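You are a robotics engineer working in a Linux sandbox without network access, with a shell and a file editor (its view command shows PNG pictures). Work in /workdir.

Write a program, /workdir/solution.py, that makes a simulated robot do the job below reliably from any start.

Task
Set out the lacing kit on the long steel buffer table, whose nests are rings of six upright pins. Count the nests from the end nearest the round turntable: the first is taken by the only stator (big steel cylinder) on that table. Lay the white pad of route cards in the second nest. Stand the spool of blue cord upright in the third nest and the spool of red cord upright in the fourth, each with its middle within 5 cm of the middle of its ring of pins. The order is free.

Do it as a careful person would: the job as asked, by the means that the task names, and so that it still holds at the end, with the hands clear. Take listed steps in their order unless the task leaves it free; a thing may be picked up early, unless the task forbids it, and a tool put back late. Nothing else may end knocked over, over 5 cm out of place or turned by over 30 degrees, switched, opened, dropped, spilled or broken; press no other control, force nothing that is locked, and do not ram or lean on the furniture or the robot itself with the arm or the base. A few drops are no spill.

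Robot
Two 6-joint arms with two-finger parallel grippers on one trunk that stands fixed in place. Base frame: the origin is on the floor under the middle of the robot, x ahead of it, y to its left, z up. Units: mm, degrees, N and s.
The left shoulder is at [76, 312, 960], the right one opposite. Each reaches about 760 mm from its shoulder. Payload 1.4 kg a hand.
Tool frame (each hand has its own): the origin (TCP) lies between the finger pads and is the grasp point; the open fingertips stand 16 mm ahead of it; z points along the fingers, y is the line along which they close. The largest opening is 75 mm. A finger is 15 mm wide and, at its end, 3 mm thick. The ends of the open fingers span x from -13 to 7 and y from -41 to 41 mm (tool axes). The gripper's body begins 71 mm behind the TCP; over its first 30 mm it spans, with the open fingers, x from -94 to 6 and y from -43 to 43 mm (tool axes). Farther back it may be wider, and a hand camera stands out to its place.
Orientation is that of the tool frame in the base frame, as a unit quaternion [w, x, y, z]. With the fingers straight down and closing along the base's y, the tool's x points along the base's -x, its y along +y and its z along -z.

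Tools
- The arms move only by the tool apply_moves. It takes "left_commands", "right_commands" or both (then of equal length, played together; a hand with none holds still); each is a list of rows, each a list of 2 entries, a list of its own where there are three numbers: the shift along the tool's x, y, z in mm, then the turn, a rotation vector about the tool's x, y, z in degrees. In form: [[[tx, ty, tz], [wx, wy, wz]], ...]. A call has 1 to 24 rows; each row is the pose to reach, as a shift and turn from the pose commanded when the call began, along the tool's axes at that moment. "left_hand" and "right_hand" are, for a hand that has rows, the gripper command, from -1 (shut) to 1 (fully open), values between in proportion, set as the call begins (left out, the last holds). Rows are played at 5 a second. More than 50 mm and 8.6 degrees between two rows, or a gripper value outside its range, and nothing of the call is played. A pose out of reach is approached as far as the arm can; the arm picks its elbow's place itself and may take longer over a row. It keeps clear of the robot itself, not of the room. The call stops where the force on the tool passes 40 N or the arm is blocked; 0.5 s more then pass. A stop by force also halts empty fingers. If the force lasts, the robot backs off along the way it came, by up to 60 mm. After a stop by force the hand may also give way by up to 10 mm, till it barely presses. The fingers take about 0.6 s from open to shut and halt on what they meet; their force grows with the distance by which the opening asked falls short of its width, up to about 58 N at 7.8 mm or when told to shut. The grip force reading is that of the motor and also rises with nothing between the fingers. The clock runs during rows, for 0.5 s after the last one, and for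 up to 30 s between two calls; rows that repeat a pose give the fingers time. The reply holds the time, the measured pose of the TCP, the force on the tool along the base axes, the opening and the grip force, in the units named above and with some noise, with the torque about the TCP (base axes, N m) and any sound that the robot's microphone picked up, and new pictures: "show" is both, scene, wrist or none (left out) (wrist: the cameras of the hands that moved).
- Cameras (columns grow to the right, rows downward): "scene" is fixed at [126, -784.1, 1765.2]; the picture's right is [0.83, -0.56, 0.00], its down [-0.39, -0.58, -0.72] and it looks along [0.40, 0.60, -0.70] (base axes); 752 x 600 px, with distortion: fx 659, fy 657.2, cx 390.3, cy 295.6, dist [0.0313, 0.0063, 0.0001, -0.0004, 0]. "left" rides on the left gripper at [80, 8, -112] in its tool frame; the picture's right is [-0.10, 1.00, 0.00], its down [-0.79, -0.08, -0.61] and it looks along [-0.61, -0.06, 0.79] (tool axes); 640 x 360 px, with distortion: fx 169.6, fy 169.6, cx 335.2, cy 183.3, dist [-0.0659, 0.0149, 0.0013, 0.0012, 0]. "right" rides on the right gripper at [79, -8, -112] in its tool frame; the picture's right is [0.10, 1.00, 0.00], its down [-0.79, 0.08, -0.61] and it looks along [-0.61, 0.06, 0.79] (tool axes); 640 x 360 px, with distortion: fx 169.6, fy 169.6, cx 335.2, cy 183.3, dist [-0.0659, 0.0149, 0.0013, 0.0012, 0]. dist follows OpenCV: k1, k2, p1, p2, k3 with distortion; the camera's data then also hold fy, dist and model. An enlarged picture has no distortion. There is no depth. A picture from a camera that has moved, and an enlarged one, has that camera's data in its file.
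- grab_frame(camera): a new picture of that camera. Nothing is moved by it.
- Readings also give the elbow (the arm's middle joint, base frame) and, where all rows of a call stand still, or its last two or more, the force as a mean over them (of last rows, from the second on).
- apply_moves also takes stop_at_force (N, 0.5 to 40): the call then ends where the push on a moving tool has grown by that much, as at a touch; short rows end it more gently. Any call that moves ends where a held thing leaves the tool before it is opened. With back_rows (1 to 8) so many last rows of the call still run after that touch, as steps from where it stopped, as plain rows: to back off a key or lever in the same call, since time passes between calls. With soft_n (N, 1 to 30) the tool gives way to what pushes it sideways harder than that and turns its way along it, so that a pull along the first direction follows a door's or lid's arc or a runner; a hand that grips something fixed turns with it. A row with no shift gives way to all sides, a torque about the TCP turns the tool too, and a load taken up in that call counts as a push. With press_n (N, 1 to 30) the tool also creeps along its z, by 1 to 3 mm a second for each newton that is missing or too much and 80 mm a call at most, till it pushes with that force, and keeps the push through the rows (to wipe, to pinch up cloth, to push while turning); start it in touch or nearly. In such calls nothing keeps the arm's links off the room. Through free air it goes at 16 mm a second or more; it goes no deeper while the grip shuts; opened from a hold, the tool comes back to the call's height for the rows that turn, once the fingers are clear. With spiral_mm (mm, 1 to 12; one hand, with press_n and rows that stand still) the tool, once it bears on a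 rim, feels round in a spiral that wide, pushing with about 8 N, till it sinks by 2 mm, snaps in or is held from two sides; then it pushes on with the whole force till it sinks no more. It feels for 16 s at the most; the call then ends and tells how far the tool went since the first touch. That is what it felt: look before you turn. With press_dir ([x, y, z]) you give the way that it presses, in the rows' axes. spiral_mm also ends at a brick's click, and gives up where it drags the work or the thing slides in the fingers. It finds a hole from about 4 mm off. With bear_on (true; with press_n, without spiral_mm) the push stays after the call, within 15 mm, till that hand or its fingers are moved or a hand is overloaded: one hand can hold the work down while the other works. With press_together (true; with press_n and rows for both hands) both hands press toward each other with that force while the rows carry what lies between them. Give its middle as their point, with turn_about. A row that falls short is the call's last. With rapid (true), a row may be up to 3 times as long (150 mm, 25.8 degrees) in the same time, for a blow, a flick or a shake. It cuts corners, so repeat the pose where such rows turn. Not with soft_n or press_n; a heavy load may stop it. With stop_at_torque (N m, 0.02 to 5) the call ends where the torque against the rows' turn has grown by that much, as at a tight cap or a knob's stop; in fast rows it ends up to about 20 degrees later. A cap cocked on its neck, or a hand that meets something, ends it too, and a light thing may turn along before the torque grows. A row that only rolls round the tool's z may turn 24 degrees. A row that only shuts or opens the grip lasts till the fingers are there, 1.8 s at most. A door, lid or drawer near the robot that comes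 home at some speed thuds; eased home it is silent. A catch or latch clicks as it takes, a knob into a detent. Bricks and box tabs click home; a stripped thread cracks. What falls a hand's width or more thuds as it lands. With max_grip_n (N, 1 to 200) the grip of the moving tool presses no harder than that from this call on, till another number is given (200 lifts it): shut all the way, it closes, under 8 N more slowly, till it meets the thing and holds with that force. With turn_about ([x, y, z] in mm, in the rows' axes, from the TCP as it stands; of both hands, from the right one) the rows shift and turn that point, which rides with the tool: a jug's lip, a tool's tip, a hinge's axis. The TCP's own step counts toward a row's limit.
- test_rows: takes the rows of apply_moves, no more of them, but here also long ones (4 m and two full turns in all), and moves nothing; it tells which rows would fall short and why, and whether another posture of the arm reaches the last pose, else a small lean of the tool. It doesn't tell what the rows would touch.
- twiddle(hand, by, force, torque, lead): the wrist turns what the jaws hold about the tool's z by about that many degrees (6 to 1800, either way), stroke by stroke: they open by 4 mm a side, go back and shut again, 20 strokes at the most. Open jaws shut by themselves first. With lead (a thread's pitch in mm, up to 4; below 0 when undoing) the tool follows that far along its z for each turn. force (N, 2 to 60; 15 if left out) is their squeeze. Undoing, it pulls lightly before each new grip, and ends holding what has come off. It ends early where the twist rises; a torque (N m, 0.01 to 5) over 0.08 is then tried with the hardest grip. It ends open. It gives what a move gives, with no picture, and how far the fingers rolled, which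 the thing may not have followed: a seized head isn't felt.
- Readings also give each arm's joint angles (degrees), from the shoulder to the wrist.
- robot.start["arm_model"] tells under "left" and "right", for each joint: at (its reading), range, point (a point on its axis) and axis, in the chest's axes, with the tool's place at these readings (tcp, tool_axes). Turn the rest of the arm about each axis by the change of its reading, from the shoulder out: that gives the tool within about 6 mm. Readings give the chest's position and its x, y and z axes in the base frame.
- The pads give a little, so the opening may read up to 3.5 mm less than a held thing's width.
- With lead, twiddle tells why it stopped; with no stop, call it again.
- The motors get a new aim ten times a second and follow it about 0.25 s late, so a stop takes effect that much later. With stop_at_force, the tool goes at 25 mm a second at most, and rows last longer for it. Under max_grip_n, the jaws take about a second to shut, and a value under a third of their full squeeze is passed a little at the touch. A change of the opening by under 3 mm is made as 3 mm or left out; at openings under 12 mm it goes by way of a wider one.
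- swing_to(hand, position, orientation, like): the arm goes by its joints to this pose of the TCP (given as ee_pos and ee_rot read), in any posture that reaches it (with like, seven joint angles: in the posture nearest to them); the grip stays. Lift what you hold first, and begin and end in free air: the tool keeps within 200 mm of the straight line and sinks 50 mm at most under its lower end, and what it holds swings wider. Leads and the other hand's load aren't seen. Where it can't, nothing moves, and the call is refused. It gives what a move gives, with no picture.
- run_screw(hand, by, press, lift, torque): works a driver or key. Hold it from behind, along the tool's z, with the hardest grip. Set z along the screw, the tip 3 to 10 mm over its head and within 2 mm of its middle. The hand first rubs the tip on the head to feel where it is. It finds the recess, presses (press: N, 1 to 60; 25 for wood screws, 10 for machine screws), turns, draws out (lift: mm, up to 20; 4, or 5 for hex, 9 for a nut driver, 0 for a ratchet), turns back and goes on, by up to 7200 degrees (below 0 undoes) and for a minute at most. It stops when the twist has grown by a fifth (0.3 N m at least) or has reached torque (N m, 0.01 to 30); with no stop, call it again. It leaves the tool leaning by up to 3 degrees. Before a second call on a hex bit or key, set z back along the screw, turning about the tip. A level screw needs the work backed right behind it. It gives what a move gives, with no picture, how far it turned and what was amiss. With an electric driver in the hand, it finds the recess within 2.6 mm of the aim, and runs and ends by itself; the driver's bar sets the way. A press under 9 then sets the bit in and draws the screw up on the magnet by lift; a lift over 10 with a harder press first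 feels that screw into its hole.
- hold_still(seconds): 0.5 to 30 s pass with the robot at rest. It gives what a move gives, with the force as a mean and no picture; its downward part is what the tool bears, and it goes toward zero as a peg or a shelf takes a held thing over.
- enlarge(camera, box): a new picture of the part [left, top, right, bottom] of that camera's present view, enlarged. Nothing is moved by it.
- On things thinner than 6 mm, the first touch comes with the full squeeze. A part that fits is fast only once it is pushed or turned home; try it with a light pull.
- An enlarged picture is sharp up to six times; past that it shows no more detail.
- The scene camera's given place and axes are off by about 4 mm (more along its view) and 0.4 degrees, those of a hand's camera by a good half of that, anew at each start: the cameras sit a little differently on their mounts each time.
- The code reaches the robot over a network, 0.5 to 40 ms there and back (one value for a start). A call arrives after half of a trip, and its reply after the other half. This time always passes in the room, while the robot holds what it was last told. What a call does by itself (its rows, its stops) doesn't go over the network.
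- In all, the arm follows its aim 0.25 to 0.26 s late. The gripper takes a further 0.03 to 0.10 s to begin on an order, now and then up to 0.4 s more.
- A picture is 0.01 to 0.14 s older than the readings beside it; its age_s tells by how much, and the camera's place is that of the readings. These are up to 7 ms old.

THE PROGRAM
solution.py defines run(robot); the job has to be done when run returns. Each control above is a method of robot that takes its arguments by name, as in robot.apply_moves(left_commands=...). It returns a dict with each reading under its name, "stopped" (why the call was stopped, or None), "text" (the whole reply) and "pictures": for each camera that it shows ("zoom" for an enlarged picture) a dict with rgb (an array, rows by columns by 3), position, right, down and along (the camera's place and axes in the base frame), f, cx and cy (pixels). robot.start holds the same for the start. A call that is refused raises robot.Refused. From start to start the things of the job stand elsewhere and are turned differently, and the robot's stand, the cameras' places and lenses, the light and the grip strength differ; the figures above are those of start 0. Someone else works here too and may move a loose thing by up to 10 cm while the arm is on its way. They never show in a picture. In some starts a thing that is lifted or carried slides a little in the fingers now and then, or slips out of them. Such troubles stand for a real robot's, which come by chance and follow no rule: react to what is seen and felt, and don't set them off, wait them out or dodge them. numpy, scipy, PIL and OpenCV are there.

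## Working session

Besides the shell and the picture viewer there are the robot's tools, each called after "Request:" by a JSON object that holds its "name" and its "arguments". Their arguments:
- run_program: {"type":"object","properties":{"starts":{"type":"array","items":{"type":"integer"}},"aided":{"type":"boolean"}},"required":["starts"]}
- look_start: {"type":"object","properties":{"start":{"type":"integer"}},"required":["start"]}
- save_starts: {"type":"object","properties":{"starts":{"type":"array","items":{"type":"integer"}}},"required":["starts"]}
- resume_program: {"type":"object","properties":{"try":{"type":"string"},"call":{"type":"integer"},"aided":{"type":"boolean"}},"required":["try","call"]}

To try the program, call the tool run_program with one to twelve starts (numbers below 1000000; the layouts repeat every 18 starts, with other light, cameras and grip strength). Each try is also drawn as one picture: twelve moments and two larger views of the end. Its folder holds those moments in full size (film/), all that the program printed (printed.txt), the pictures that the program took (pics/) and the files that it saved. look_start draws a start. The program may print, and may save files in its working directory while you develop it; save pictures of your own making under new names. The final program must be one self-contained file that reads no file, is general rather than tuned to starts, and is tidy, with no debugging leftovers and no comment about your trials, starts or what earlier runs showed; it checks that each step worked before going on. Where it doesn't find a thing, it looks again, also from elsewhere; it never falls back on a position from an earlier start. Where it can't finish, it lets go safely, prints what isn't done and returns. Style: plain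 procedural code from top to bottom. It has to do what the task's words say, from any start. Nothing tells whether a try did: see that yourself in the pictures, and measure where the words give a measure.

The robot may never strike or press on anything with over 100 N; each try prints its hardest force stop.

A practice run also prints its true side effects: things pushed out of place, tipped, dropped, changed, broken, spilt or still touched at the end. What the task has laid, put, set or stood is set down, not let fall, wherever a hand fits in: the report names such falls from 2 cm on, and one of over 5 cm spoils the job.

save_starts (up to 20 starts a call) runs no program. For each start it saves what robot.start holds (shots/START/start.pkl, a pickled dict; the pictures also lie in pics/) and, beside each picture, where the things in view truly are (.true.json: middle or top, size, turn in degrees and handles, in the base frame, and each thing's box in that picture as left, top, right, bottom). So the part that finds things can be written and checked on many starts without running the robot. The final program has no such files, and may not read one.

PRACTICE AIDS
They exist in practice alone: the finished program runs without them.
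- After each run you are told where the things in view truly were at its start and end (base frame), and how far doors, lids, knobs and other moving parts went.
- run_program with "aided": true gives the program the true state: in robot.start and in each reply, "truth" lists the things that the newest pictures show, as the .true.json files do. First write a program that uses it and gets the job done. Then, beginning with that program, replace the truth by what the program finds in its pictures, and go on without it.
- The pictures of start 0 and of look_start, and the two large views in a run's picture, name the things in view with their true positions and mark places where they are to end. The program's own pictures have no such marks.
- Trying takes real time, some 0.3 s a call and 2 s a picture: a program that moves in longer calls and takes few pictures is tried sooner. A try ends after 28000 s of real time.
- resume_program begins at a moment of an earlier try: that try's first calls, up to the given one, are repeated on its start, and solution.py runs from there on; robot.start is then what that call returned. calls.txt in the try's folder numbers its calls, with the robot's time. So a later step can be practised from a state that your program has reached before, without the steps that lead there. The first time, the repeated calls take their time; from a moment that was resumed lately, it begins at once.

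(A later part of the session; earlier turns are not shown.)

```bash
cd /workdir; cat t29.py; cat src/b_arm.py; export OMP_NUM_THREADS=1; python t29.py 043_start1:29 043_start1:30 043_start1:31 043_start1:35
```

```text
exec(open('off.py').read())
ims=[]
for a in sys.argv[1:]:
    r,n=a.split(':');v,d=loadview(f'runs/{r}/view{int(n):03d}.pkl')
    im=draw(v,[(d.table,table_outline,(0,255,0))],1);im=cv2.resize(im,None,fx=1.2,fy=1.2);cv2.putText(im,a,(5,15),0,0.5,(0,255,255));ims.append(im)
while len(ims)%2: ims.append(ims[0]*0)
cv2.imwrite('pics/a.png',np.vstack([np.hstack(ims[i:i+2]) for i in range(0,len(ims),2)]))


# ---------------------------------------------------------------- The arms' reach and room

def arm_base(hand):
    return np.array([60.0, 300.0 * SIDE[hand], 960.0])


def arm_posture(hand, T):
    """For tool poses T: the six joint angles, and the places of the shoulder, the elbow and the two wrist joints."""
    wrist = T[..., :3, 3] + T[..., :3, :3] @ WRIST
    out = unit((wrist - arm_base(hand)) * [1, 1, 0])
    side = np.cross(UP, out)
    aside = np.arcsin(np.clip(dot(T[..., :3, 2], side), -1, 1))
    link = unit(T[..., :3, 2] - np.sin(aside) * side)
    shoulder, knuckle = arm_base(hand) + 20 * out, wrist - WRIST_LINK * link
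    span = knuckle - shoulder
    bend = np.arccos(np.clip((dot(span, span) - UPPER_ARM ** 2 - FOREARM ** 2) / (2 * UPPER_ARM * FOREARM), -1, 1))
    lean = np.arctan2(dot(span, out), dot(span, UP))
    lean -= np.arctan2(FOREARM * np.sin(bend), UPPER_ARM + FOREARM * np.cos(bend))
    elbow = shoulder + UPPER_ARM * (np.sin(lean) * out + np.cos(lean) * UP)
    bend += np.radians(FOREARM_SET)
    nod = (np.arctan2(dot(link, out), dot(link, UP)) - lean - bend + np.pi) % (2 * np.pi) - np.pi
    axis = np.cross(side, link)
    roll = np.arctan2(-dot(T[..., :3, 1], axis), dot(T[..., :3, 0], axis))
    angles = np.concatenate([np.arctan2(out[..., 1:2], out[..., :1]), lean, bend, nod, aside, roll], -1)
    return np.degrees(angles), (shoulder, elbow, knuckle, wrist)


def gripper_balls(hand, opening):
    """The gripper with its camera, as rows of x, y, z and radius in the tool frame; the camera comes first."""
    balls = [[83, 8 * SIDE[hand], -116, 22], [45, 4 * SIDE[hand], -130, 14], [10, 0, -130, 14]]
    balls += [[-44, 0, z, 34] for z in (-110, -140)]
    balls += [[x, y, -86, 19] for x in (-78, -44, -10) for y in (-27, 0, 27)]
    for z, width, count in ((13, 13, 2), (2, 21, 2), (-12, 31, 2), (-28, 43, 3), (-46, 60, 3), (-62, 95, 4)):
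        radius = 2 + 0.16 * (16 - z)
        for x in np.linspace(5 - radius, 5 - width + radius, count):
            balls += [[x, sign * (opening / 2 + radius), z, radius + 1] for sign in (-1, 1)]
    return np.array(balls, float)


def thing_balls(name, T):
    """A spool or the pad at the pose T, as rows of x, y, z and radius."""
    if name == "pad":
        centres, radius = np.vstack([0.93 * pad_rim(6)[0], grid([-35, 0, 35], [-20, 20], [0])]), 9
    else:
        centres, radius = np.vstack([circle(24, z, 8) for z in (10, 39, 68)]), 13
    return np.column_stack([carry(T, centres), np.full(len(centres), radius)])


def column(place, radius, height):
    """An upright cylinder that stands at this place: x, y, radius, bottom and top."""
    return [place[0], place[1], radius, place[2], place[2] + height]


def fixtures(table):
    """What stands on the table and isn't to be moved, and the robot's stand, as upright cylinders."""
    parts = [(nest(1), STATOR_RADIUS, STATOR_BODY), (nest(1), 103, STATOR_TOP), ([-88, 20, 0], 40, 310)]
    parts += [(foot, 7, PIN_HEIGHT) for foot in pins(range(1, 6))]
    parts += [(foot, 10.5, 18) for foot in pins(range(2, 5))]
    parts += [(nest(number) + [113, 128, 0], 24, 85) for number in range(1, 6)]
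    parts += [(nest(5), 140, SPOOL_HEIGHT)]
    stand = [column([-60, y, 0], 190, 915) for y in (-300, 0, 300)] + [column([60, y, 0], 50, 1000) for y in (-300, 300)]
    return [column(carry(table, place), radius, height) for place, radius, height in parts] + stand


def obstacles(cell, but=None):
    """The fixtures and the loose things, but for one, as upright cylinders."""
    found = fixtures(cell.table)
    if cell.things["pad"] is None:
        found.append(column(carry(cell.table, STATOR_TOP * UP), STATOR_RADIUS + 60, 10))
    for name, T in cell.things.items():
        if T is None or name == but:
            continue
        if name != "pad" and tilt_of(T) < 10:
            found.append(column(T[:3, 3], SPOOL_RADIUS, SPOOL_HEIGHT))
        else:
            found += [column(ball[:3] - ball[3] * UP, ball[3] + 3, 2 * ball[3]) for ball in thing_balls(name, T)]
    return found


def arm_columns(hand, T):
    _, (shoulder, elbow, knuckle, wrist) = arm_posture(hand, T)
    gripper = carry(T, [[-44, 0, -90], [-10, 0, -30], [50, 0, -116]])
    return [column(place - 60 * UP, 60, 120) for place in (shoulder, elbow, (elbow + knuckle) / 2, knuckle, wrist, *gripper)]


def corner(a, b):
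    return np.hypot(np.maximum(a, 0), np.maximum(b, 0)) + np.minimum(np.maximum(a, b), 0)


def gaps(table, cylinders, points):
    """How far each point is from the table, from what lies behind it, and from the cylinders."""
    x, _, z = np.moveaxis(local(table, points), -1, 0)
    gap = np.minimum(corner(-TABLE_HALF - x, z), 175 - x).astype(np.float32)
    x, y, z = np.moveaxis(points, -1, 0).astype(np.float32)
    low, high = y.min() - 100, y.max() + 100
    for cx, cy, radius, bottom, top in np.array(cylinders, np.float32):
        if low - radius < cy < high + radius:
            gap = np.minimum(gap, corner(np.hypot(x - cx, y - cy) - radius, np.maximum(z - top, bottom - z)))
    return gap


def as_read(arm, T):
    """What the arm's readings are when its tool truly is at the poses T."""
    return shifted(T, -arm.offset) @ pose(arm.twist.T)


def ease(arm, balls, table, cylinders, T):
    """How much room the arm has at the tool poses T, in mm; the end of its reach or of a joint's range bounds it too."""
    angles, joints = arm_posture(arm.hand, as_read(arm, T))
    slack = np.minimum(angles - JOINT_LOW, JOINT_HIGH - angles).min(-1)
    room = np.array(np.minimum(3 * slack, 1.2 * (UPPER_ARM + FOREARM - size(joints[2] - joints[0])) - 2))
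    reached = room > 0
    if reached.any():
        shoulder, elbow, knuckle, wrist = (joint[reached][:, None] for joint in joints)
        centres = carry(T[reached], balls[None, :, :3])
        links = elbow + np.linspace(0, 1, 5)[:, None] * (knuckle - elbow)
        free = gaps(table, cylinders, np.hstack([centres, links, wrist])) - np.r_[balls[:, 3], [45] * 6]
        offsets, upper = centres - shoulder, elbow - shoulder
        own = size(offsets - upper * np.clip(dot(offsets, upper) / UPPER_ARM ** 2, 0, 1)) - balls[:, 3] - 35
        room[reached] = np.minimum(room[reached], np.minimum(free.min(1), own.min(1)))
    return room


def route_costs(start, vias, goal, room_at, count):
    """For routes by way of these poses: their length, weighted by how tight they are, and their least room."""
    ends = np.broadcast_to(np.array([start, goal]), (len(vias), 2, 4, 4))
    stops = np.concatenate([ends[:, :1], vias, ends[:, 1:]], 1)
    steps = difference(stops[:, :-1], stops[:, 1:])
    lengths = np.hypot(size(steps[..., :3]), 3 * size(steps[..., 3:]))
    room = room_at(between(stops[:, :-1], stops[:, 1:], count))
    tightness = (np.maximum(35 - room, 0) / 8) ** 2 + 3 * np.maximum(8 - room, 0)
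    return (lengths * (1 + tightness.mean(-1))).sum(1) + 20 * tightness.max((1, 2)), room.min((1, 2))


def plan_route(start, goal, room_at):
    """Poses that lead from start to goal by a short way with room to spare, or None."""
    rng = np.random.default_rng(0)
    at_ends = min(room_at(start), room_at(goal))
    best = between(start, goal, 3)[None, :2]
    for spread in (1, 1, 0.6, 0.6, 0.4, 0.3, 0.2, 0.1, 0):
        least = route_costs(start, best[:1], goal, room_at, 30)[1][0]
        if least > 30 or spread == 0:
            break
        steps = rng.standard_normal((120, 2, 6)) * spread * [70, 70, 70, 10, 10, 15]
        steps[:len(best)] = 0
        vias = moved(best[np.arange(120) % len(best)], steps)
        best = vias[np.argsort(route_costs(start, vias, goal, room_at, 10)[0])[:5]]
    return [*best[0], goal] if least > min(at_ends - 3, 6) else None


# ---------------------------------------------------------------- Moving and looking

STILL = [[0, 0, 0], [0, 0, 0]]


def other(hand):
    return "left" if hand == "right" else "right"


def note(cell, reply):
    for hand, arm in cell.arms.items():
        w, x, y, z = reply[hand + "_ee_rot"]
        arm.read = pose(Rotation.from_quat([x, y, z, w]).as_matrix(), reply[hand + "_ee_pos"])
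        arm.width, arm.squeeze = reply[hand + "_gripper_width"], reply[hand + "_grip_force"]
    return reply


def tool(cell, hand):
    """The tool's true pose: its reading, corrected by what its camera last saw."""
    arm = cell.arms[hand]
    return shifted(arm.read @ pose(arm.twist), arm.offset)


def holding(cell, hand):
    arm = cell.arms[hand]
    return arm.load is not None and (5 < arm.width < 12 if arm.load == "pad" else 64 < arm.width < 73)


def room_for(cell, hand):
    """A function that tells the room at poses of this hand as it is now. What it holds is to stay over the table."""
    arm = cell.arms[hand]
    balls = gripper_balls(hand, arm.width)
    cylinders = obstacles(cell, arm.load) + arm_columns(other(hand), tool(cell, other(hand)))
    if not arm.load:
        return partial(ease, arm, balls, cell.table, cylinders)

    def room_with_load(T):
        within_edge = (np.linalg.inv(cell.table) @ T @ arm.in_hand)[..., 0, 3] + TABLE_HALF
        room = ease(arm, np.vstack([balls, thing_balls(arm.load, arm.in_hand)]), cell.table, cylinders, T)
        return np.minimum(room, 0.4 * within_edge)
    return room_with_load


def room_around(cell, hand, name, opening):
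    """A function that tells the room at poses of this hand round a thing, which itself doesn't count."""
    return partial(ease, cell.arms[hand], gripper_balls(hand, opening), cell.table, obstacles(cell, name))


def follow(cell, hand, stops, pace=35, **options):
    """Leads the tool in straight lines through these poses. False if it was stopped or fell short."""
    arm = cell.arms[hand]
    stops = [as_read(arm, stop) for stop in stops]
    while stops:
        path = [arm.rest]
        while stops and len(path) <= 24:
            step = difference(path[-1], stops[0])
            count = int(max(size(step[:3]), 5 * size(step[3:])) / pace) + 1
            path += list(between(path[-1], stops[0], count))
            if len(path) <= 25:
                stops.pop(0)
        path = np.array(path[1:25])
        rows = [[T[:3, 3].tolist(), Rotation.from_matrix(T[:3, :3]).as_rotvec(degrees=True).tolist()]
                for T in np.linalg.inv(arm.rest) @ path]
        reply = note(cell, cell.robot.apply_moves(**{hand + "_commands": rows}, **options))
        miss = difference(path[-1], arm.read)
        if reply["stopped"] or size(miss[:3]) > 50 or size(miss[3:]) > 10:
            print(f"The {hand} arm stopped: {reply['stopped'] or 'it fell short'}")
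            arm.rest = arm.read
            return False
        arm.rest = moved(path[-1], 0.5 * miss)
        if arm.load and not holding(cell, hand):
            return False
    return True


def settle(cell, hand, goal, tolerance, **options):
    """Brings the tool to the goal within the tolerance along its own axes, as far as the joints' friction lets it."""
    for _ in range(5):
        if np.all(np.abs(local(goal, tool(cell, hand)[:3, 3])) < tolerance):
            break
        if not follow(cell, hand, [goal], 15, **options):
            return False
    return True


def parking_pose(cell, hand):
    """A roomy pose on the robot's side of the table."""
    rotation = facing(np.arange(20, 51, 10)[:, None] * SIDE[hand], [30, 45])
    poses = pose(rotation, arm_base(hand) + 270 * unit(rotation[..., 2] * [1, 1, 0]) + 170 * UP).reshape(-1, 4, 4)
    return poses[room_for(cell, hand)(poses).argmax()]


def travel(cell, hand, goal):
    """Takes the hand to the goal by a free way, if need be round by the robot's side. False if it doesn't get there."""
    arm, start, room_at = cell.arms[hand], tool(cell, hand), room_for(cell, hand)
    route = plan_route(start, goal, room_at)
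    if route is None and not arm.load:
        aside = parking_pose(cell, hand)
        legs = [plan_route(start, aside, room_at), plan_route(aside, goal, room_at)]
        route = legs[0] + legs[1] if all(legs) else None
    if route is None:
        print(f"The {hand} arm has no free way to {goal[:3, 3].round()}")
        return False
    arm.parked = False
    return follow(cell, hand, route, 22 if arm.load else 35)


def set_opening(cell, hand, opening, force=FULL_GRIP):
    note(cell, cell.robot.apply_moves(**{hand + "_commands": [STILL], hand + "_hand": 2 * opening / FULL_OPENING - 1},
                                      max_grip_n=force))


def park(cell, hand):
    arm = cell.arms[hand]
    arm.parked = arm.parked or travel(cell, hand, parking_pose(cell, hand))
    return arm.parked


def scene_view(cell):
    return as_view(cell.robot.grab_frame(camera="scene")["pictures"]["scene"], cell.scene_camera)


def hand_view(cell, hand):
    """A picture from the hand's camera, fitted to the table, by which the hand's true pose is brought up to
    date. None if the table can't be made out in it."""
    arm = cell.arms[hand]
    picture = note(cell, cell.robot.apply_moves(**{hand + "_commands": [STILL]}, show="wrist"))["pictures"][hand]
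    view = as_view(picture, arm.mount)
    grad = grey_gradient(view)
    if arm.width > FULL_OPENING - 1 and not arm.load:
        fingers, support = fit_outline(view, grad, finger_outline, np.eye(4), np.zeros(3),
                                       [0.01, 2, 0.01, 0.01, 0.01, 0.01], [3, 2, 1])
        if support.mean() > 0.65:
            arm.mount_errors.append(fingers[1, 3])
    mount = shifted(arm.mount, [0, -np.median(arm.mount_errors or [0]), 0])

    T = tool(cell, hand)
    view = as_view(picture, T @ mount)
    balls = gripper_balls(hand, arm.width)[3:]
    if arm.load:
        balls = np.vstack([balls, thing_balls(arm.load, arm.in_hand)])
    fit = partial(fit_table, view, grad * ~hidden_by(view, T, balls)[..., None], cell.table, carry(T, WRIST / 2))
    table = fit([6, 6, 6, 1.5, 1.5, 1.5]) if arm.calibrated else None
    if table is None:
        table = fit([12, 12, 12, 3, 3, 3])
    if table is None:
        print(f"The {hand} camera can't make out the table")
        return None
    T = cell.table @ np.linalg.inv(table) @ T
    arm.twist, arm.offset, arm.calibrated = arm.read[:3, :3].T @ T[:3, :3], T[:3, 3] - arm.read[:3, 3], True
    return as_view(picture, T @ mount)


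def in_picture(cameras, points):
    """Which of the points a hand's camera shows past the fingers, from each of these poses."""
    x, y, z = np.moveaxis(local(cameras, points[None]), -1, 0)
    return (np.abs(x) < 1.7 * z) & (y > -z) & (y < np.where(np.abs(x) > 0.8 * z, z, -0.17 * z))


def lookout(cell, hand, place):
    """Takes the hand to a roomy pose from which its camera looks down on all round this place and sees enough
    pins, and gives the view from there, or None. Each call for the same place looks from somewhere else."""
    if not park(cell, other(hand)):
        return None
    arm = cell.arms[hand]
    offset, pitch, roll, right, down, distance = grid(range(-45, 61, 15), range(5, 50, 10), [-90, -45, 0, 45, 90],
                                                      [-0.9, -0.6, -0.3, 0, 0.3, 0.6, 0.9], [-0.6, -0.45], [250, 300]).T
    rotation = facing(azimuth_of(place - arm_base(hand)) + offset * SIDE[hand], pitch, roll)
    in_tool = carry(arm.mount, distance[:, None] * unit(np.column_stack([right, down, np.ones(len(right))])))
    poses = pose(rotation, place) @ pose(position=-in_tool)
    cameras = poses @ arm.mount
    eyes, feet = cameras[:, :3, 3], pins(range(1, 6)) + 30 * UP
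    pins_shown = in_picture(cameras, carry(cell.table, feet)) & in_sight(feet, local(cell.table, eyes)[:, None])
    sight_line = eyes[:, None] + np.linspace(0.1, 0.6, 6)[:, None] * (place - eyes)[:, None]
    room = room_for(cell, hand)(poses)
    merit = (np.minimum(room, 50) + 70 * in_picture(cameras, place + circle(85, 0, 12)).mean(1)
             + 4 * np.minimum(pins_shown.sum(1), 8) + np.minimum(gaps(cell.table, fixtures(cell.table), sight_line).min(1), 30)
             + 1.5 * np.minimum(np.degrees(np.arcsin((eyes[:, 2] - place[2]) / distance)), 28)
             - 0.05 * distance - 0.05 * np.abs(offset) - 0.05 * np.abs(roll) - 5 * np.abs(right) - 1000 * (room < 25))
    for _ in range(2):
        used = sum(np.exp(-(size(eyes - eye) / 40) ** 2) for eye in arm.lookouts)
        best = (merit - 15 * used).argmax()
        arm.lookouts.append(eyes[best])
        view = hand_view(cell, hand) if room[best] > 10 and travel(cell, hand, poses[best]) else None
        if view is not None:
            return view
    return None
```

```bash
cd /workdir; cat src/a_base.py; cat src/dbg.py
```

```text
"""Sets out the lacing kit on the buffer table: red spool to nest 4, blue spool to nest 3, pad to nest 2.

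The table is found by its rings of pins. The same pins tell, in each picture of a hand camera, where that
hand truly is. Poses are 4 x 4 matrices; lengths are in mm and angles in degrees.
"""
from functools import partial
from types import SimpleNamespace

import cv2
import numpy as np
from scipy.spatial.transform import Rotation

UP = np.array([0.0, 0.0, 1.0])

# The table's frame has its origin on the top, in the middle of nest 1; the other nests follow along -y.
TABLE_Z, TABLE_HALF, NEST_PITCH = 1000.0, 134.0, 305.0
RING = np.array([[116.7, 21.1], [79.3, -87.6], [-30.5, -114.1], [-93.2, -72.7], [-118.4, 4.3], [-59.3, 102.7],
                 [50.1, 107.9]])
PIN_HEIGHT = 60.0
PIN_SIDES = [(10.2, 4), (10.2, 9), (10.2, 14), (5.7, 28), (5.7, 35), (5.7, 42), (5.5, 49), (4.4, 56)]
PIN_ARCS = [(10.2, 0, [-40, 0, 40]), (10.2, 17, [-40, 0, 40]), (10.2, 18, [-125, 125]), (3.6, 60, [0, 150, 210])]
STATOR_RADIUS, STATOR_BODY, STATOR_TOP, WINDING_RADIUS = 107.5, 167.0, 205.0, 89.0

# A spool's frame has its origin in the middle of its foot, the pad's in its very middle with x along its length.
SPOOL_RADIUS, SPOOL_HEIGHT, CORD_RADIUS, FLANGE = 35.0, 78.0, 30.0, 4.0
SPOOL_MIDDLE = UP * SPOOL_HEIGHT / 2
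PAD_HALF = np.array([74.0, 52.5, 4.75])
PAD_SIGMA = [8, 8, 0.4, 0.3, 0.3, 5]
NEST_OF = {"red": 4, "blue": 3, "pad": 2}
NAMES = {"red": "red spool", "blue": "blue spool", "pad": "pad"}

SIDE = {"left": 1, "right": -1}
WRIST = np.array([-44.4, 0.0, -166.2])
UPPER_ARM, FOREARM, FOREARM_SET, WRIST_LINK = 264.0, 252.3, 13.76, 74.0
JOINT_LOW = np.array([-140, -88, 0, -88, -88, -118])
JOINT_HIGH = np.array([140, 118, 175, 88, 88, 118])
FULL_OPENING, FULL_GRIP = 75.0, 200.0


# ---------------------------------------------------------------- Geometry

def dot(a, b):
    return (a * b).sum(-1, keepdims=True)


def size(vectors):
    return np.linalg.norm(vectors, axis=-1)


def unit(vectors):
    return vectors / (size(vectors)[..., None] + 1e-9)


def grid(*ranges):
    return np.stack(np.meshgrid(*ranges, indexing="ij"), -1).reshape(-1, len(ranges)).astype(float)


def pose(rotation=np.eye(3), position=(0, 0, 0)):
    T = np.zeros(np.broadcast_shapes(np.shape(rotation)[:-2], np.shape(position)[:-1]) + (4, 4))
    T[..., :3, :3], T[..., :3, 3], T[..., 3, 3] = rotation, position, 1
    return T


def turn(degrees):
    degrees = np.array(degrees, float)
    return Rotation.from_rotvec(degrees.reshape(-1, 3), degrees=True).as_matrix().reshape(degrees.shape + (3,))


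def facing(azimuth, pitch, roll=0):
    """A tool that points along the azimuth, pitched down from level; with no roll its camera is underneath."""
    angles = np.stack(np.broadcast_arrays(azimuth, np.add(pitch, 90), roll), -1)
    return Rotation.from_euler("ZYZ", angles.reshape(-1, 3), degrees=True).as_matrix().reshape(angles.shape + (3,))


def azimuth_of(vectors):
    return np.degrees(np.arctan2(vectors[..., 1], vectors[..., 0]))


def pitch_of(directions):
    return np.degrees(np.arcsin(np.clip(-directions[..., 2], -1, 1)))


def tilt_of(T):
    return np.degrees(np.arccos(np.clip(T[..., 2, 2], -1, 1)))


def carry(T, points):
    """Points given in the frame T, in the frame that T is given in. Many frames give one set of points each."""
    points = np.asarray(points, float) @ np.swapaxes(T[..., :3, :3], -1, -2)
    return points + (T[..., None, :3, 3] if points.ndim == T.ndim else T[..., :3, 3])


def local(T, points):
    return carry(np.linalg.inv(T), points)


def difference(A, B):
    """The shift and the turn, along the base's axes, that lead from the poses A to the poses B."""
    R = B[..., :3, :3] @ np.swapaxes(A[..., :3, :3], -1, -2)
    spin = Rotation.from_matrix(R.reshape(-1, 3, 3)).as_rotvec(degrees=True).reshape(R.shape[:-1])
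    return np.concatenate([B[..., :3, 3] - A[..., :3, 3], spin], -1)


def moved(T, step):
    return pose(turn(step[..., 3:]) @ T[..., :3, :3], T[..., :3, 3] + step[..., :3])


def shifted(T, shift):
    return pose(T[..., :3, :3], T[..., :3, 3] + shift)


def nudged(T, step, pivot):
    """T turned by step[3:] about the pivot, then shifted by step[:3]."""
    R = turn(step[3:])
    return pose(R, pivot - R @ pivot + step[:3]) @ T


def swing(a, b):
    """The least turn that takes the direction a to the direction b."""
    return np.degrees(np.arccos(np.clip(dot(a, b), -1, 1))) * unit(np.cross(a, b))


def between(A, B, count):
    shares = np.arange(1, count + 1)[:, None] / count
    return moved(A[..., None, :, :], difference(A, B)[..., None, :] * shares)


def circle(radius, z, count):
    a = np.arange(count) * 2 * np.pi / count
    return np.column_stack([radius * np.cos(a), radius * np.sin(a), np.full(count, z)])


def nest(number):
    return np.array([0, NEST_PITCH * (1 - number), 0])


def pins(nests):
    return np.array([nest(number) + [x, y, 0] for number in nests for x, y in RING])


# ---------------------------------------------------------------- Pictures and outlines

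def camera_pose(picture):
    return pose(np.column_stack([picture["right"], picture["down"], picture["along"]]), picture["position"])


def as_view(picture, camera):
    return SimpleNamespace(rgb=np.asarray(picture["rgb"], np.float32), pose=camera, eye=camera[:3, 3],
                           focal=np.array([picture["f"], picture.get("fy", picture["f"])]),
                           centre=np.array([picture["cx"], picture["cy"]]), dist=picture.get("dist", np.zeros(5)))


def project(view, points):
    ray = (points - view.eye) @ view.pose[:3, :3]
    depth = np.maximum(ray[..., 2], 1e-3)
    x, y = np.clip(ray[..., 0] / depth, -9, 9), np.clip(ray[..., 1] / depth, -9, 9)
    k1, k2, p1, p2, k3 = view.dist
    r = x * x + y * y
    gain = 1 + r * (k1 + r * (k2 + r * k3))
    pixels = np.stack([x * gain + 2 * p1 * x * y + p2 * (r + 2 * x * x),
                       y * gain + 2 * p2 * x * y + p1 * (r + 2 * y * y)], -1) * view.focal + view.centre
    pixels[(ray[..., 2] < 10) | (r > 5)] = -1000
    return pixels


def in_frame(view, pixels, margin=2):
    return np.all((pixels > margin) & (pixels < np.array(view.rgb.shape[1::-1]) - 1 - margin), -1)


def sample(image, pixels):
    flat = np.asarray(pixels, np.float32).reshape(-1, 2)
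    padded = np.vstack([flat, np.zeros((-len(flat) % 1024, 2), np.float32)]).reshape(-1, 1024, 2)
    values = cv2.remap(image, padded, None, cv2.INTER_LINEAR).reshape(-1, *image.shape[2:])
    return values[:len(flat)].reshape(pixels.shape[:-1] + image.shape[2:])


def blur(image, sigma):
    return cv2.GaussianBlur(image, (0, 0), sigma)


def lightness(view):
    return np.log(blur(view.rgb.mean(2), 1.5) + 10)


def gradient(image):
    sharp = blur(image, 0.8) - blur(image, 3.2)
    return np.dstack([cv2.Sobel(sharp, cv2.CV_32F, 1, 0), cv2.Sobel(sharp, cv2.CV_32F, 0, 1)]) / 8


def grey_gradient(view):
    return gradient(np.log(view.rgb.mean(2) + 40)) / 0.02


def edge_field(grad):
    """Per pixel: how clear an edge is there (0 to 1), as a vector at twice the angle of its normal."""
    gx, gy = grad[..., 0], grad[..., 1]
    return np.dstack([gx * gx - gy * gy, 2 * gx * gy]) / (gx * gx + gy * gy + 1)[..., None]


def normals(view, points, tangents):
    pixels = project(view, points)
    along = unit(project(view, points + tangents) - pixels)
    return pixels, np.stack([along[..., 1], -along[..., 0]], -1)


def edge_match(field, pixels, normal):
    value = sample(field, pixels)
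    nx, ny = normal[..., 0], normal[..., 1]
    return value[..., 0] * (nx * nx - ny * ny) + value[..., 1] * 2 * nx * ny


def joined(parts):
    return np.vstack([points for points, _ in parts]), np.vstack([tangents for _, tangents in parts])


def round_outline(centre, eye, sides, arcs):
    """Points and tangents on the outline of an upright round thing as seen from eye.
    sides: (radius, height); arcs: (radius, height, angles from the side that faces the eye)."""
    to_eye = (eye - centre)[:2]
    front = np.arctan2(to_eye[1], to_eye[0])
    points, tangents = [], []
    for radius, z in sides:
        for sign in (-1, 1):
            a = front + sign * np.arccos(radius / max(size(to_eye), radius))
            points.append([radius * np.cos(a), radius * np.sin(a), z])
            tangents.append([0, 0, sign])
    for radius, z, angles in arcs:
        for a in front + np.radians(angles):
            points.append([radius * np.cos(a), radius * np.sin(a), z])
            tangents.append([-np.sin(a), np.cos(a), 0])
    return centre + np.array(points), np.array(tangents, float)


def search_outline(view, field, outline, T, pivot, sigma, blurs, count=3000, keep=40):
    """Poses near T, best first, at which the outline covers the most edges; a coarse-to-fine random search.
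    sigma is how far each of the six freedoms (shift, and turn about the pivot) is expected to be off."""
    points, tangents = outline(local(T, view.eye))
    points = carry(T, points)
    pixels, normal = normals(view, points, tangents @ T[:3, :3].T)
    shown = in_frame(view, pixels, -2 * blurs[0])
    if shown.sum() < 12:
        return [T]
    rng = np.random.default_rng(0)
    points, pixels, normal, sigma = points[shown], pixels[shown], normal[shown], np.array(sigma, float)
    slope = np.hstack([dot(project(view, carry(nudged(np.eye(4), 0.01 * step, pivot), points)) - pixels, normal)
                       for step in np.diag(sigma)]).clip(-1, 1) / 0.01
    steps, spread = np.zeros((1, 6)), np.eye(6)
    for width in blurs:
        steps = steps[np.arange(count) % len(steps)]
        steps[keep:] += rng.standard_normal((count - keep, 6)) @ spread.T
        some = rng.permutation(len(points))[:250]
        tried = carry(pose(turn(steps[:, 3:] * sigma[3:]), pivot + steps[:, :3] * sigma[:3]), (points[some] - pivot)[None])
        score = edge_match(blur(field, width), project(view, tried), normal[some]).mean(1) - 0.002 * size(steps) ** 2
        metric = slope.T @ slope / len(slope) / width ** 2 + np.eye(6)
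        kept = []
        for i in np.argsort(-score)[:10 * keep]:
            apart = steps[kept] - steps[i]
            if len(kept) < keep and np.all(dot(apart @ metric, apart) > 0.7):
                kept.append(i)
        steps, spread = steps[kept], 0.5 * np.linalg.cholesky(np.linalg.inv(metric))
    return [nudged(T, step * sigma, pivot) for step in steps]


def outline_misses(view, points, target, normal, T):
    return dot(project(view, carry(T, points)) - target, normal)[:, 0]


def fit_outline(view, grad, outline, T, pivot, sigma, reaches, signed=False):
    """The pose near T at which the outline lies on the picture's edges, which are sought within each of the
    reaches (pixels) in turn; and for each point of the outline how well an edge bears it out (0 to 1)."""
    step, sigma, start = np.zeros(6), np.array(sigma, float), T
    for reach in reaches:
        points, tangents = outline(local(T, view.eye))
        pixels, normal = normals(view, carry(T, points), tangents @ T[:3, :3].T)
        offsets = np.linspace(-1.5, 1.5, 49) * (reach + 1)
        values = sample(grad, pixels[:, None] + offsets[:, None] * normal[:, None])
        across = dot(values, normal[:, None])[..., 0]
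        across = np.maximum(across, 0) if signed else np.abs(across)
        peak = (across >= np.roll(across, 1, 1)) & (across > np.roll(across, -1, 1))
        clear = peak * (across ** 2 / (size(values) ** 2 + 1)) ** 2
        best = (clear * across ** 0.3 * np.exp(-0.5 * (offsets / reach) ** 2))[:, 1:-1].argmax(1) + 1
        weight = clear[np.arange(len(best)), best] * in_frame(view, pixels)
        misses = partial(outline_misses, view, points, pixels + offsets[best, None] * normal, normal)
        for _ in range(3):
            miss = misses(nudged(start, step, pivot))
            slope = np.column_stack([misses(nudged(start, step + 0.01 * e, pivot)) - miss for e in np.eye(6)]) / 0.01
            w = weight * (np.abs(slope).max(1) < 500) / (1 + (2 * miss / reach) ** 2) / (2 * reach) ** 2
            step = step - np.linalg.solve(slope.T @ (slope * w[:, None]) + np.diag(sigma ** -2),
                                          slope.T @ (w * miss) + step / sigma ** 2)
        T = nudged(start, step, pivot)
    return T, weight * np.exp(-0.5 * (misses(T) / reaches[-1]) ** 2)


def hidden_by(view, T, balls):
    """The pixels that are covered by these balls, given in the frame T."""
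    mask = np.zeros(view.rgb.shape[:2], np.uint8)
    directions = unit(np.random.default_rng(0).standard_normal((60, 3)))
    for ball in balls:
        pixels = project(view, carry(T, ball[:3] + ball[3] * directions))
        if pixels.min() > -1000:
            cv2.fillConvexPoly(mask, cv2.convexHull(pixels.astype(np.int32)), 1)
    return cv2.morphologyEx(mask, cv2.MORPH_CLOSE, np.ones((15, 15))) > 0


# ---------------------------------------------------------------- Finding the table

def pins_outline(feet, eye):
    return joined([round_outline(foot, eye, PIN_SIDES, PIN_ARCS) for foot in feet])


def in_sight(feet, eye):
    """Which of these pins are near the eye and not hidden by the stator."""
    line = (feet - eye)[..., :2]
    nearest = eye[..., :2] + line * np.clip(-dot(line, eye[..., :2]) / dot(line, line), 0, 1)
    return (size(nearest) > STATOR_RADIUS + 3) & (size(feet - eye) < 480)


def table_outline(eye):
    """The pins in sight, the stator, and the table's front edge."""
    feet = pins(range(1, 6))
    feet = feet[in_sight(feet, eye)]
    stator = round_outline(np.zeros(3), eye, [(STATOR_RADIUS, z) for z in range(65, 165, 8)],
                           [(STATOR_RADIUS, STATOR_BODY, range(-60, 61, 6))])
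    edge = grid([-TABLE_HALF], eye[1] + np.arange(-300, 301, 12), [0])
    return joined([round_outline(foot, eye, PIN_SIDES, PIN_ARCS) for foot in feet]
                  + [stator, (edge, np.tile([0, 1, 0], (len(edge), 1)))])


def pin_likeness(view, field, feet):
    """How much the picture looks as if a lone pin stood at each of these places."""
    side = unit(np.cross(UP, view.eye - feet))
    busy, soft = blur(size(field), 1.5), blur(field, 1.0)
    _, normal = normals(view, feet + 30 * UP, UP)
    total = 0
    for radius, z in PIN_SIDES[::2] + PIN_SIDES[-1:]:
        for sign in (-1, 1):
            total += edge_match(soft, project(view, feet + sign * radius * side + z * UP), normal)
            total -= sample(busy, project(view, feet + sign * (radius + 14) * side + z * UP))
    return np.maximum(total / 10, 0).astype(np.float32)


def stator_likeness(view, field, T):
    """How much the picture looks as if a stator stood at T: a steel cylinder under a pale ring of winding."""
    eye = local(T, view.eye)
    points, tangents = round_outline(np.zeros(3), eye, [(STATOR_RADIUS, z) for z in range(40, 165, 15)],
                                     [(STATOR_RADIUS, STATOR_BODY, range(-85, 90, 5))])
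    edges = edge_match(blur(field, 1.2), *normals(view, carry(T, points), tangents @ T[:3, :3].T)).mean()
< truncated lines 348-379 >
...0.7])
    shown = in_frame(view, project(view, carry(T, feet + 30 * UP)), 12)
    per_pin = support.reshape(len(feet), -1).mean(1)
    evidence = ((per_pin - 0.6 * np.percentile(per_pin[shown], 85)) * shown).reshape(-1, len(RING)).sum(1)
    firsts = [T @ pose(position=nest(number)) for number in range(-2, 4)]
    T = firsts[np.argmax([stator_likeness(view, field, first) + 0.3 * evidence[i + 1:].sum()
                          for i, first in enumerate(firsts)])]
    T, support = fit_outline(view, grad, partial(pins_outline, pins(range(2, 6))), T, carry(T, nest(3)), sigma,
                             [1.5, 1, 0.7])
    return T if support.sum() > 100 else None


def fit_table(view, grad, table, pivot, sigma):
    """Where the table appears to be in a hand camera's view, near where it should be, or None."""
    found = search_outline(view, edge_field(grad), table_outline, table, pivot, sigma, [8, 6, 4, 3, 2, 1.5, 1, 1])
    fits = [fit_outline(view, grad, table_outline, T, pivot, sigma, [2, 1.5, 1]) for T in found[:3]]
    T, support = max(fits, key=lambda fit: fit[1].sum())
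    return T if support.sum() > 65 else None


# ---------------------------------------------------------------- Finding the spools and the pad

def cord_colour(view, colour):
    """Per pixel: how clearly it has the colour of this cord (0 to 1)."""
    rgb = blur(view.rgb, 0.7)
    rgb = rgb / np.median((rgb[::4, ::4] + 1) / (rgb[::4, ::4, 1:2] + 1), (0, 1))
    own, rest = (rgb[..., 0], rgb[..., 2]) if colour == "red" else (rgb[..., 2], rgb[..., 0])
    return np.clip(((own - np.maximum(rgb[..., 1], rest)) / (own + 15) - 0.17) / 0.15, 0, 1)


def other_end(spools):
    return spools @ pose(turn([180, 0, 0]), SPOOL_HEIGHT * UP)


def cord_cover(view, cord, T):
    """Roughly, how well the patch of cord colour in the picture is that of a spool at each of the poses T."""
    T = np.where(local(T, view.eye)[:, 2:, None] < SPOOL_MIDDLE[2], other_end(T), T)
    eye = local(T, view.eye)
    top = np.clip(72 - 8 * (eye[:, 2:] - SPOOL_HEIGHT) / size(eye[:, None, :2]), 15, 72)
    inside = grid([CORD_RADIUS], [-55, -20, 20, 55], [0.1, 0.5, 0.9])
    around = np.vstack([grid([36], [-90, 90], [15, 35, 55]), grid([28], [-40, 0, 40], [SPOOL_HEIGHT]),
                        grid([34], [-40, 0, 40], [2])])
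    cover = 0
    for weight, spots, z in ((1, inside, 6 + inside[:, 2] * (top - 6)), (-1.5, around, around[:, 2])):
        a = np.radians(azimuth_of(eye)[:, None] + spots[:, 1])
        points = np.stack(np.broadcast_arrays(spots[:, 0] * np.cos(a), spots[:, 0] * np.sin(a), z), -1)
        cover += weight * sample(cord, project(view, carry(T, points))).mean(1)
    return cover


def cord_overlap(view, cord, T):
    """How far the cord of a spool at the pose T and the patch of cord colour about it coincide (up to 1)."""
    def paint(mask, points, value):
        return cv2.fillConvexPoly(mask, cv2.convexHull(project(view, carry(T, points)).round().astype(np.int32)), value)

    ends, height = (FLANGE, SPOOL_HEIGHT - FLANGE), local(T, view.eye)[2]
    mask = paint(np.zeros(cord.shape, np.uint8), np.vstack([circle(CORD_RADIUS, z, 24) for z in ends]), 1)
    reach = np.sqrt(mask.sum())
    about = cv2.distanceTransform(1 - mask, cv2.DIST_L2, 3) < reach
    if not ends[0] < height < ends[1]:
        paint(mask, circle(SPOOL_RADIUS, np.clip(height, *ends), 24), 0)
    return ((cord * mask).sum() + 0.002 * reach ** 2) / (np.maximum(cord ** 2 * about, mask).sum() + 0.004 * reach ** 2 + 20)


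def spool_outline(eye):
    """The outline of a spool with its rounded rims, seen from above its middle, less what its top flange hides."""
    rim, top, under = SPOOL_RADIUS - 0.7, SPOOL_HEIGHT - 0.7, SPOOL_HEIGHT - FLANGE
    above, around = eye[2] > SPOOL_HEIGHT, np.arange(-174, 180, 12)
    near = np.cos(np.radians(around)) > rim / max(size(eye[:2]), rim)
    sides = [(CORD_RADIUS - 1, z) for z in np.linspace(12, 68, 16)] + [(rim, 2)]
    points, tangents = round_outline(np.zeros(3), eye, sides, [(rim, 0, around[near])])
    at_flange = points + (eye - points) * (under - points[:, 2:]) / (eye[2] - points[:, 2:])
    shown = ~above | (size(at_flange[:, :2]) > rim + 2)
    arcs = [(rim, under, around[near]), (rim, top, np.r_[around[~near], around[~near] + 6] if above else around[near])]
    flange = round_outline(np.zeros(3), eye, [(rim, z) for z in (75, 76, 77)] * int(near.sum() > 8), arcs)
    return joined([(points[shown], tangents[shown]), flange])


def fit_spool(view, grad, cord, T, pivot, sigma):
    """The spool's pose near T that suits the picture best, and how well it does by outline and colour (up to 2)."""
    flip = other_end if local(T, view.eye)[2] < SPOOL_MIDDLE[2] else np.array
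    found = search_outline(view, edge_field(grad), spool_outline, flip(T), pivot, sigma, [3, 2, 1.5, 1, 0.7], 600, 12)
    fits = [fit_outline(view, grad, spool_outline, guess, pivot, sigma, [1.5, 1]) for guess in (*found[:3], flip(T))]
    return max(((flip(T), support.mean() + cord_overlap(view, cord, T)) for T, support in fits), key=lambda fit: fit[1])


def resting_spools(places, azimuth, tilt):
    """Poses of a spool that rests on the table with its middle over these places, tilted toward the azimuth."""
    height = SPOOL_RADIUS * np.sin(np.radians(tilt)) + SPOOL_MIDDLE[2] * np.cos(np.radians(tilt))
    return pose(facing(azimuth, tilt - 90), places * [1, 1, 0] + (TABLE_Z + height) * UP) @ pose(position=-SPOOL_MIDDLE)


def find_spool(view, table, colour, last):
    """The pose of the spool of this colour where it is seen on the table, upright, lying or leaning, or None.
    One that has fallen over may show little of its cord, so it is also sought where it was last seen."""
    cord, grad = cord_colour(view, colour), grey_gradient(view)
    flat, free = [5, 5, 1, 0.01, 0.01, 10], [5, 5, 3, 8, 8, 10]
    best, score = None, 0.8
    if last is not None and tilt_of(last) > 10:
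        T, fit = fit_spool(view, grad, cord, last, carry(last, SPOOL_MIDDLE), flat if abs(tilt_of(last) - 90) < 3 else free)
        if fit > score and tilt_of(T) > 10:
            best, score = T, fit
    places = table @ pose(position=grid(np.arange(-135, 136, 3), np.arange(-1300, 0, 3), [0]))
    cover = cord_cover(view, cord, places)
    if score > 1.25 or cover.max() < 0.05:
        return best

    foot = np.median(places[cover > cover.max() - 0.03, :3, 3], 0)
    T, fit = fit_spool(view, grad, cord, pose(position=foot), foot, [5, 5, 1, 0.01, 0.01, 0.01])
    if fit > score:
        best, score = T, fit
    if score > 1.25:
        return best

    places = foot + grid(range(-80, 81, 5), range(-80, 81, 5), [0])
    for tilt, azimuths, sigma, doubt in ((90, range(0, 180, 15), flat, 0.05), (65, range(0, 360, 20), free, 0.13),
                                         (20, range(0, 360, 60), free, 0.15)):
        spools = np.array([resting_spools(places, azimuth, tilt) for azimuth in azimuths])
        cover = np.array([cord_cover(view, cord, T) for T in spools])
        for i in np.argsort(-cover.max(1))[:3]:
            T = spools[i, cover[i].argmax()]
            T, fit = fit_spool(view, grad, cord, T, carry(T, SPOOL_MIDDLE), sigma)
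            if fit - doubt > score and tilt_of(T) > 10:
                best, score = T, fit - doubt
    return best


def pad_rim(count):
    """Points round the pad's edge, and the outward direction at each."""
    points, outward = [], []
    for out in np.array([[1, 0, 0], [0, 1, 0], [-1, 0, 0], [0, -1, 0]]):
        points += [(out + share * np.cross(UP, out)) * PAD_HALF for share in np.linspace(-0.88, 0.88, count)]
        outward += [out] * count
    return np.array(points), np.array(outward, float)


def pad_silhouette(eye, count):
    rim, outward = pad_rim(count)
    eye = eye[..., None, :]
    return rim - np.sign(dot(eye - rim, outward) * eye[..., 2:]) * PAD_HALF * UP, np.cross(UP, outward)


def pad_outline(eye):
    """The pad's silhouette, and the other edges of the sides that face the eye."""
    points, tangents = pad_silhouette(eye, 20)
    near = points[:, 2] * eye[2] < 0
    return joined([(points, tangents), (points[near] * [1, 1, -1], tangents[near])])


def pad_likeness(view, field, T):
    """How much the picture looks as if the pad lay at each of the poses T: pale, plain and with sharp edges."""
    points, tangents = pad_silhouette(local(T, view.eye), 5)
    rim, outward = pad_rim(5)
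    light = lightness(view)
    pixels, normal = normals(view, carry(T, points), tangents @ np.swapaxes(T[:, :3, :3], 1, 2))
    inside = sample(light, project(view, carry(T, (0.7 * rim + PAD_HALF * UP)[None])))
    outside = sample(light, project(view, carry(T, points + 10 * outward)))
    likeness = edge_match(blur(field, 2), pixels, normal) + 0.3 * np.tanh((inside - outside) / 0.2)
    return (likeness * in_frame(view, pixels)).mean(1) - 0.5 * inside.std(1)


def fit_pad(view, grad, field, T):
    """The pad's pose near T, and how well it suits the picture by outline, contrast and likeness."""
    T, support = fit_outline(view, grad, pad_outline, T, T[:3, 3], PAD_SIGMA, [1.5, 1])
    rim, outward = pad_rim(20)
    inside = project(view, carry(T, rim + PAD_HALF * UP - 1.5 * outward))
    outside = project(view, carry(T, pad_silhouette(local(T, view.eye), 20)[0] + 1.5 * outward))
    paler = np.log((sample(view.rgb, inside).mean(1) + 10) / (sample(view.rgb, outside).mean(1) + 10))
    contrast = (np.tanh(paler / 0.2) * in_frame(view, outside)).mean()
    return T, 0.4 * support.mean() + contrast + pad_likeness(view, field, T[None])[0]


def find_pad(view, table, last):
    """The pad's pose where it is seen lying flat on the stator or on the table, or None. Less evidence will do
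    where it was last seen."""
    grad = grey_gradient(view)
    field = edge_field(grad)
    known = [last] if last is not None and tilt_of(last) < 3 else []
    guesses = list(known)
    for places in (grid(range(-110, 111, 6), range(-110, 111, 6), [STATOR_TOP]),
                   grid(range(-90, 91, 6), range(-900, -150, 6), [0])):
        poses = np.array([table @ pose(turn(yaw * UP), places + PAD_HALF * UP) for yaw in range(0, 180, 6)])
        likeness = np.array([pad_likeness(view, field, T) for T in poses])
        guesses += [poses[i, likeness[i].argmax()] for i in np.argsort(-likeness.max(1))[:3]]
    found = [search_outline(view, field, pad_outline, T, T[:3, 3], PAD_SIGMA, [3, 2, 1.5, 1, 0.7], 1000, 15)[0]
             for T in guesses]
    T, _ = max((fit_pad(view, grad, field, T) for T in found), key=lambda fit: fit[1])

    # The pad's print and its sides make edges close to its rim, which a fit may have caught instead.
    beside = T @ pose(position=grid([-8, 0, 8], range(-10, 11, 5), [0]))
    T, score = max((fit_pad(view, grad, field, T) for T in beside), key=lambda fit: fit[1])
    as_before = known and size(T[:3, 3] - last[:3, 3]) < 14 and abs(T[:3, 0] @ last[:3, 1]) < 0.1
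    return T if score > (1 if as_before else 1.3) else None


def finger_outline(eye):
    """The inner edges of the fully open fingers, in the tool frame."""
    edges = np.array([[0.75 * z - 17, sign * FULL_OPENING / 2, z] for sign in (-1, 1) for z in range(12, -28, -2)])
    return edges, np.tile([0.6, 0, 0.8], (len(edges), 1))


np.set_printoptions(suppress=True,precision=1,linewidth=200)
def _wrap(name,show):
    f=globals()[name]
    def g(*a,**k):
        r=f(*a,**k)
        try: print('   .',name,show(r,*a,**k))
        except Exception as e: print('   .',name,'?',e)
        return r
    globals()[name]=g
def _p(T): return None if T is None else f"{T[:3,3]} tilt {tilt_of(T):.0f} yaw {azimuth_of(T[:3,0 if tilt_of(T)<45 else 2]):.0f}"
_wrap('find',lambda r,v,t,n,l:f"{n} {_p(r)} rel {None if r is None else local(t,r[:3,3])-nest(round(1-local(t,r[:3,3])[1]/305))}")
_wrap('take_hold',lambda r,c,h,n,*_:f"{r} w {c.arms[h].width} f {c.arms[h].squeeze} at {tool(c,h)[:3,3]} inhand {c.arms[h].in_hand[:3,3]}")
_wrap('check_spool',lambda r,c,h:f"{r} flange {carry(c.arms[h].in_hand,76*UP)} {_p(tool(c,h)@c.arms[h].in_hand)}")
_wrap('lower_till_it_bears',lambda r,c,h:f"at {tool(c,h)[:3,3]} low {min((lambda b:b[:,2]-b[:,3])(thing_balls(c.arms[h].load,tool(c,h)@c.arms[h].in_hand)))-TABLE_Z:.1f} w {c.arms[h].width}")
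_wrap('plan_route',lambda r,s,g,f:None if r is None else f"ends {f(s):.0f} {f(g):.0f} least {route_costs(s,np.array(r[:2])[None],g,f,30)[1][0]:.0f}")
import pickle
_N=[0]
def _keep(name):
    f=globals()[name]
    def g(c,h):
        r=f(c,h);_N[0]+=1
        if r is not None:
            a=c.arms[h];v=dict(vars(r));v['rgb']=r.rgb.astype(np.uint8)
            pickle.dump(dict(view=v,table=c.table,hand=h,tool=tool(c,h),things=dict(c.things),load=a.load,in_hand=a.in_hand,width=a.width),open(f'view{_N[0]:03d}.pkl','wb'))
        print(f'   . view{_N[0]:03d}',end='')
        return r
    globals()[name]=g
_keep('hand_view')
_wrap('hand_view',lambda r,c,h:f"{h} {r is not None} tool {tool(c,h)[:3,3]} off {c.arms[h].offset} tw {Rotation.from_matrix(c.arms[h].twist).as_rotvec(degrees=True)} w {c.arms[h].width}")

def _g(G,S): 
    L=np.linalg.inv(S)@G;return f"p {np.degrees(np.arcsin(-L[2,2])):.0f} seat {local(G,carry(S,76*UP))[[0,2]].round()} toolpitch {np.degrees(np.arcsin(-G[2,2])):.0f} az {azimuth_of(G[:3,2]):.0f}"
def _plan(r): return None if r is None else f"{r.hand} merit {r.merit:.1f} take {_g(r.grip,r.spool)} -> {r.foot[:2]} {_g(r.stance,pose(position=r.foot))}"
_wrap('plan_spool',lambda r,c,n,*_:_plan(r))
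_wrap('plan_drag',lambda r,c,n,h:None if r is None else f'{h} merit {r.merit:.1f} take {_g(r.grip,r.spool)} drag {r.drag}')

_CALLS=[0]
class _R:
    def __init__(s,r): s._r=r;s.start=r.start;s.Refused=r.Refused
    def __getattr__(s,n):
        f=getattr(s._r,n)
        def g(**k):
            _CALLS[0]+=1;return f(**k)
        return g
def _state(name):
    f=globals()[name]
    def g(c,*a):
        d=dict(vars(c));d['robot']=None
        pickle.dump((d,a),open(f'state{_CALLS[0]:03d}_{name}.pkl','wb'));print(f'   . {name} at call {_CALLS[0]}')
        return f(c,*a)
    globals()[name]=g
for _n in ('move_pad','move_spool','lay_pad','stand_spool'): _state(_n)
_run=run
def run(robot): _run(_R(robot))

import builtins,time
def print(*a,end='\n'):
    with open('log.txt','a') as f: builtins.print(*a,end=end,file=f)
    if not str(a[0]).startswith('   .'): builtins.print(*a,end=end)

_note=note
def note(cell,reply):
    cell.last_text=reply.get('text');return _note(cell,reply)
_follow=follow
def follow(cell,hand,stops,pace=35,**o):
    a=cell.arms[hand];r0=a.read;rest=a.rest;goal=as_read(a,stops[-1]);ok=_follow(cell,hand,stops,pace,**o)
    print(f'   . follow {hand} {ok} go {difference(r0,goal)} miss {difference(goal,a.read)} slack {np.minimum(arm_posture(hand,goal)[0]-JOINT_LOW,JOINT_HIGH-arm_posture(hand,goal)[0]).min():.0f}')
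    if not ok: print('   . text',cell.last_text.replace('\n',' | ')[:700], arm_posture(hand,goal)[0])
    return ok
```

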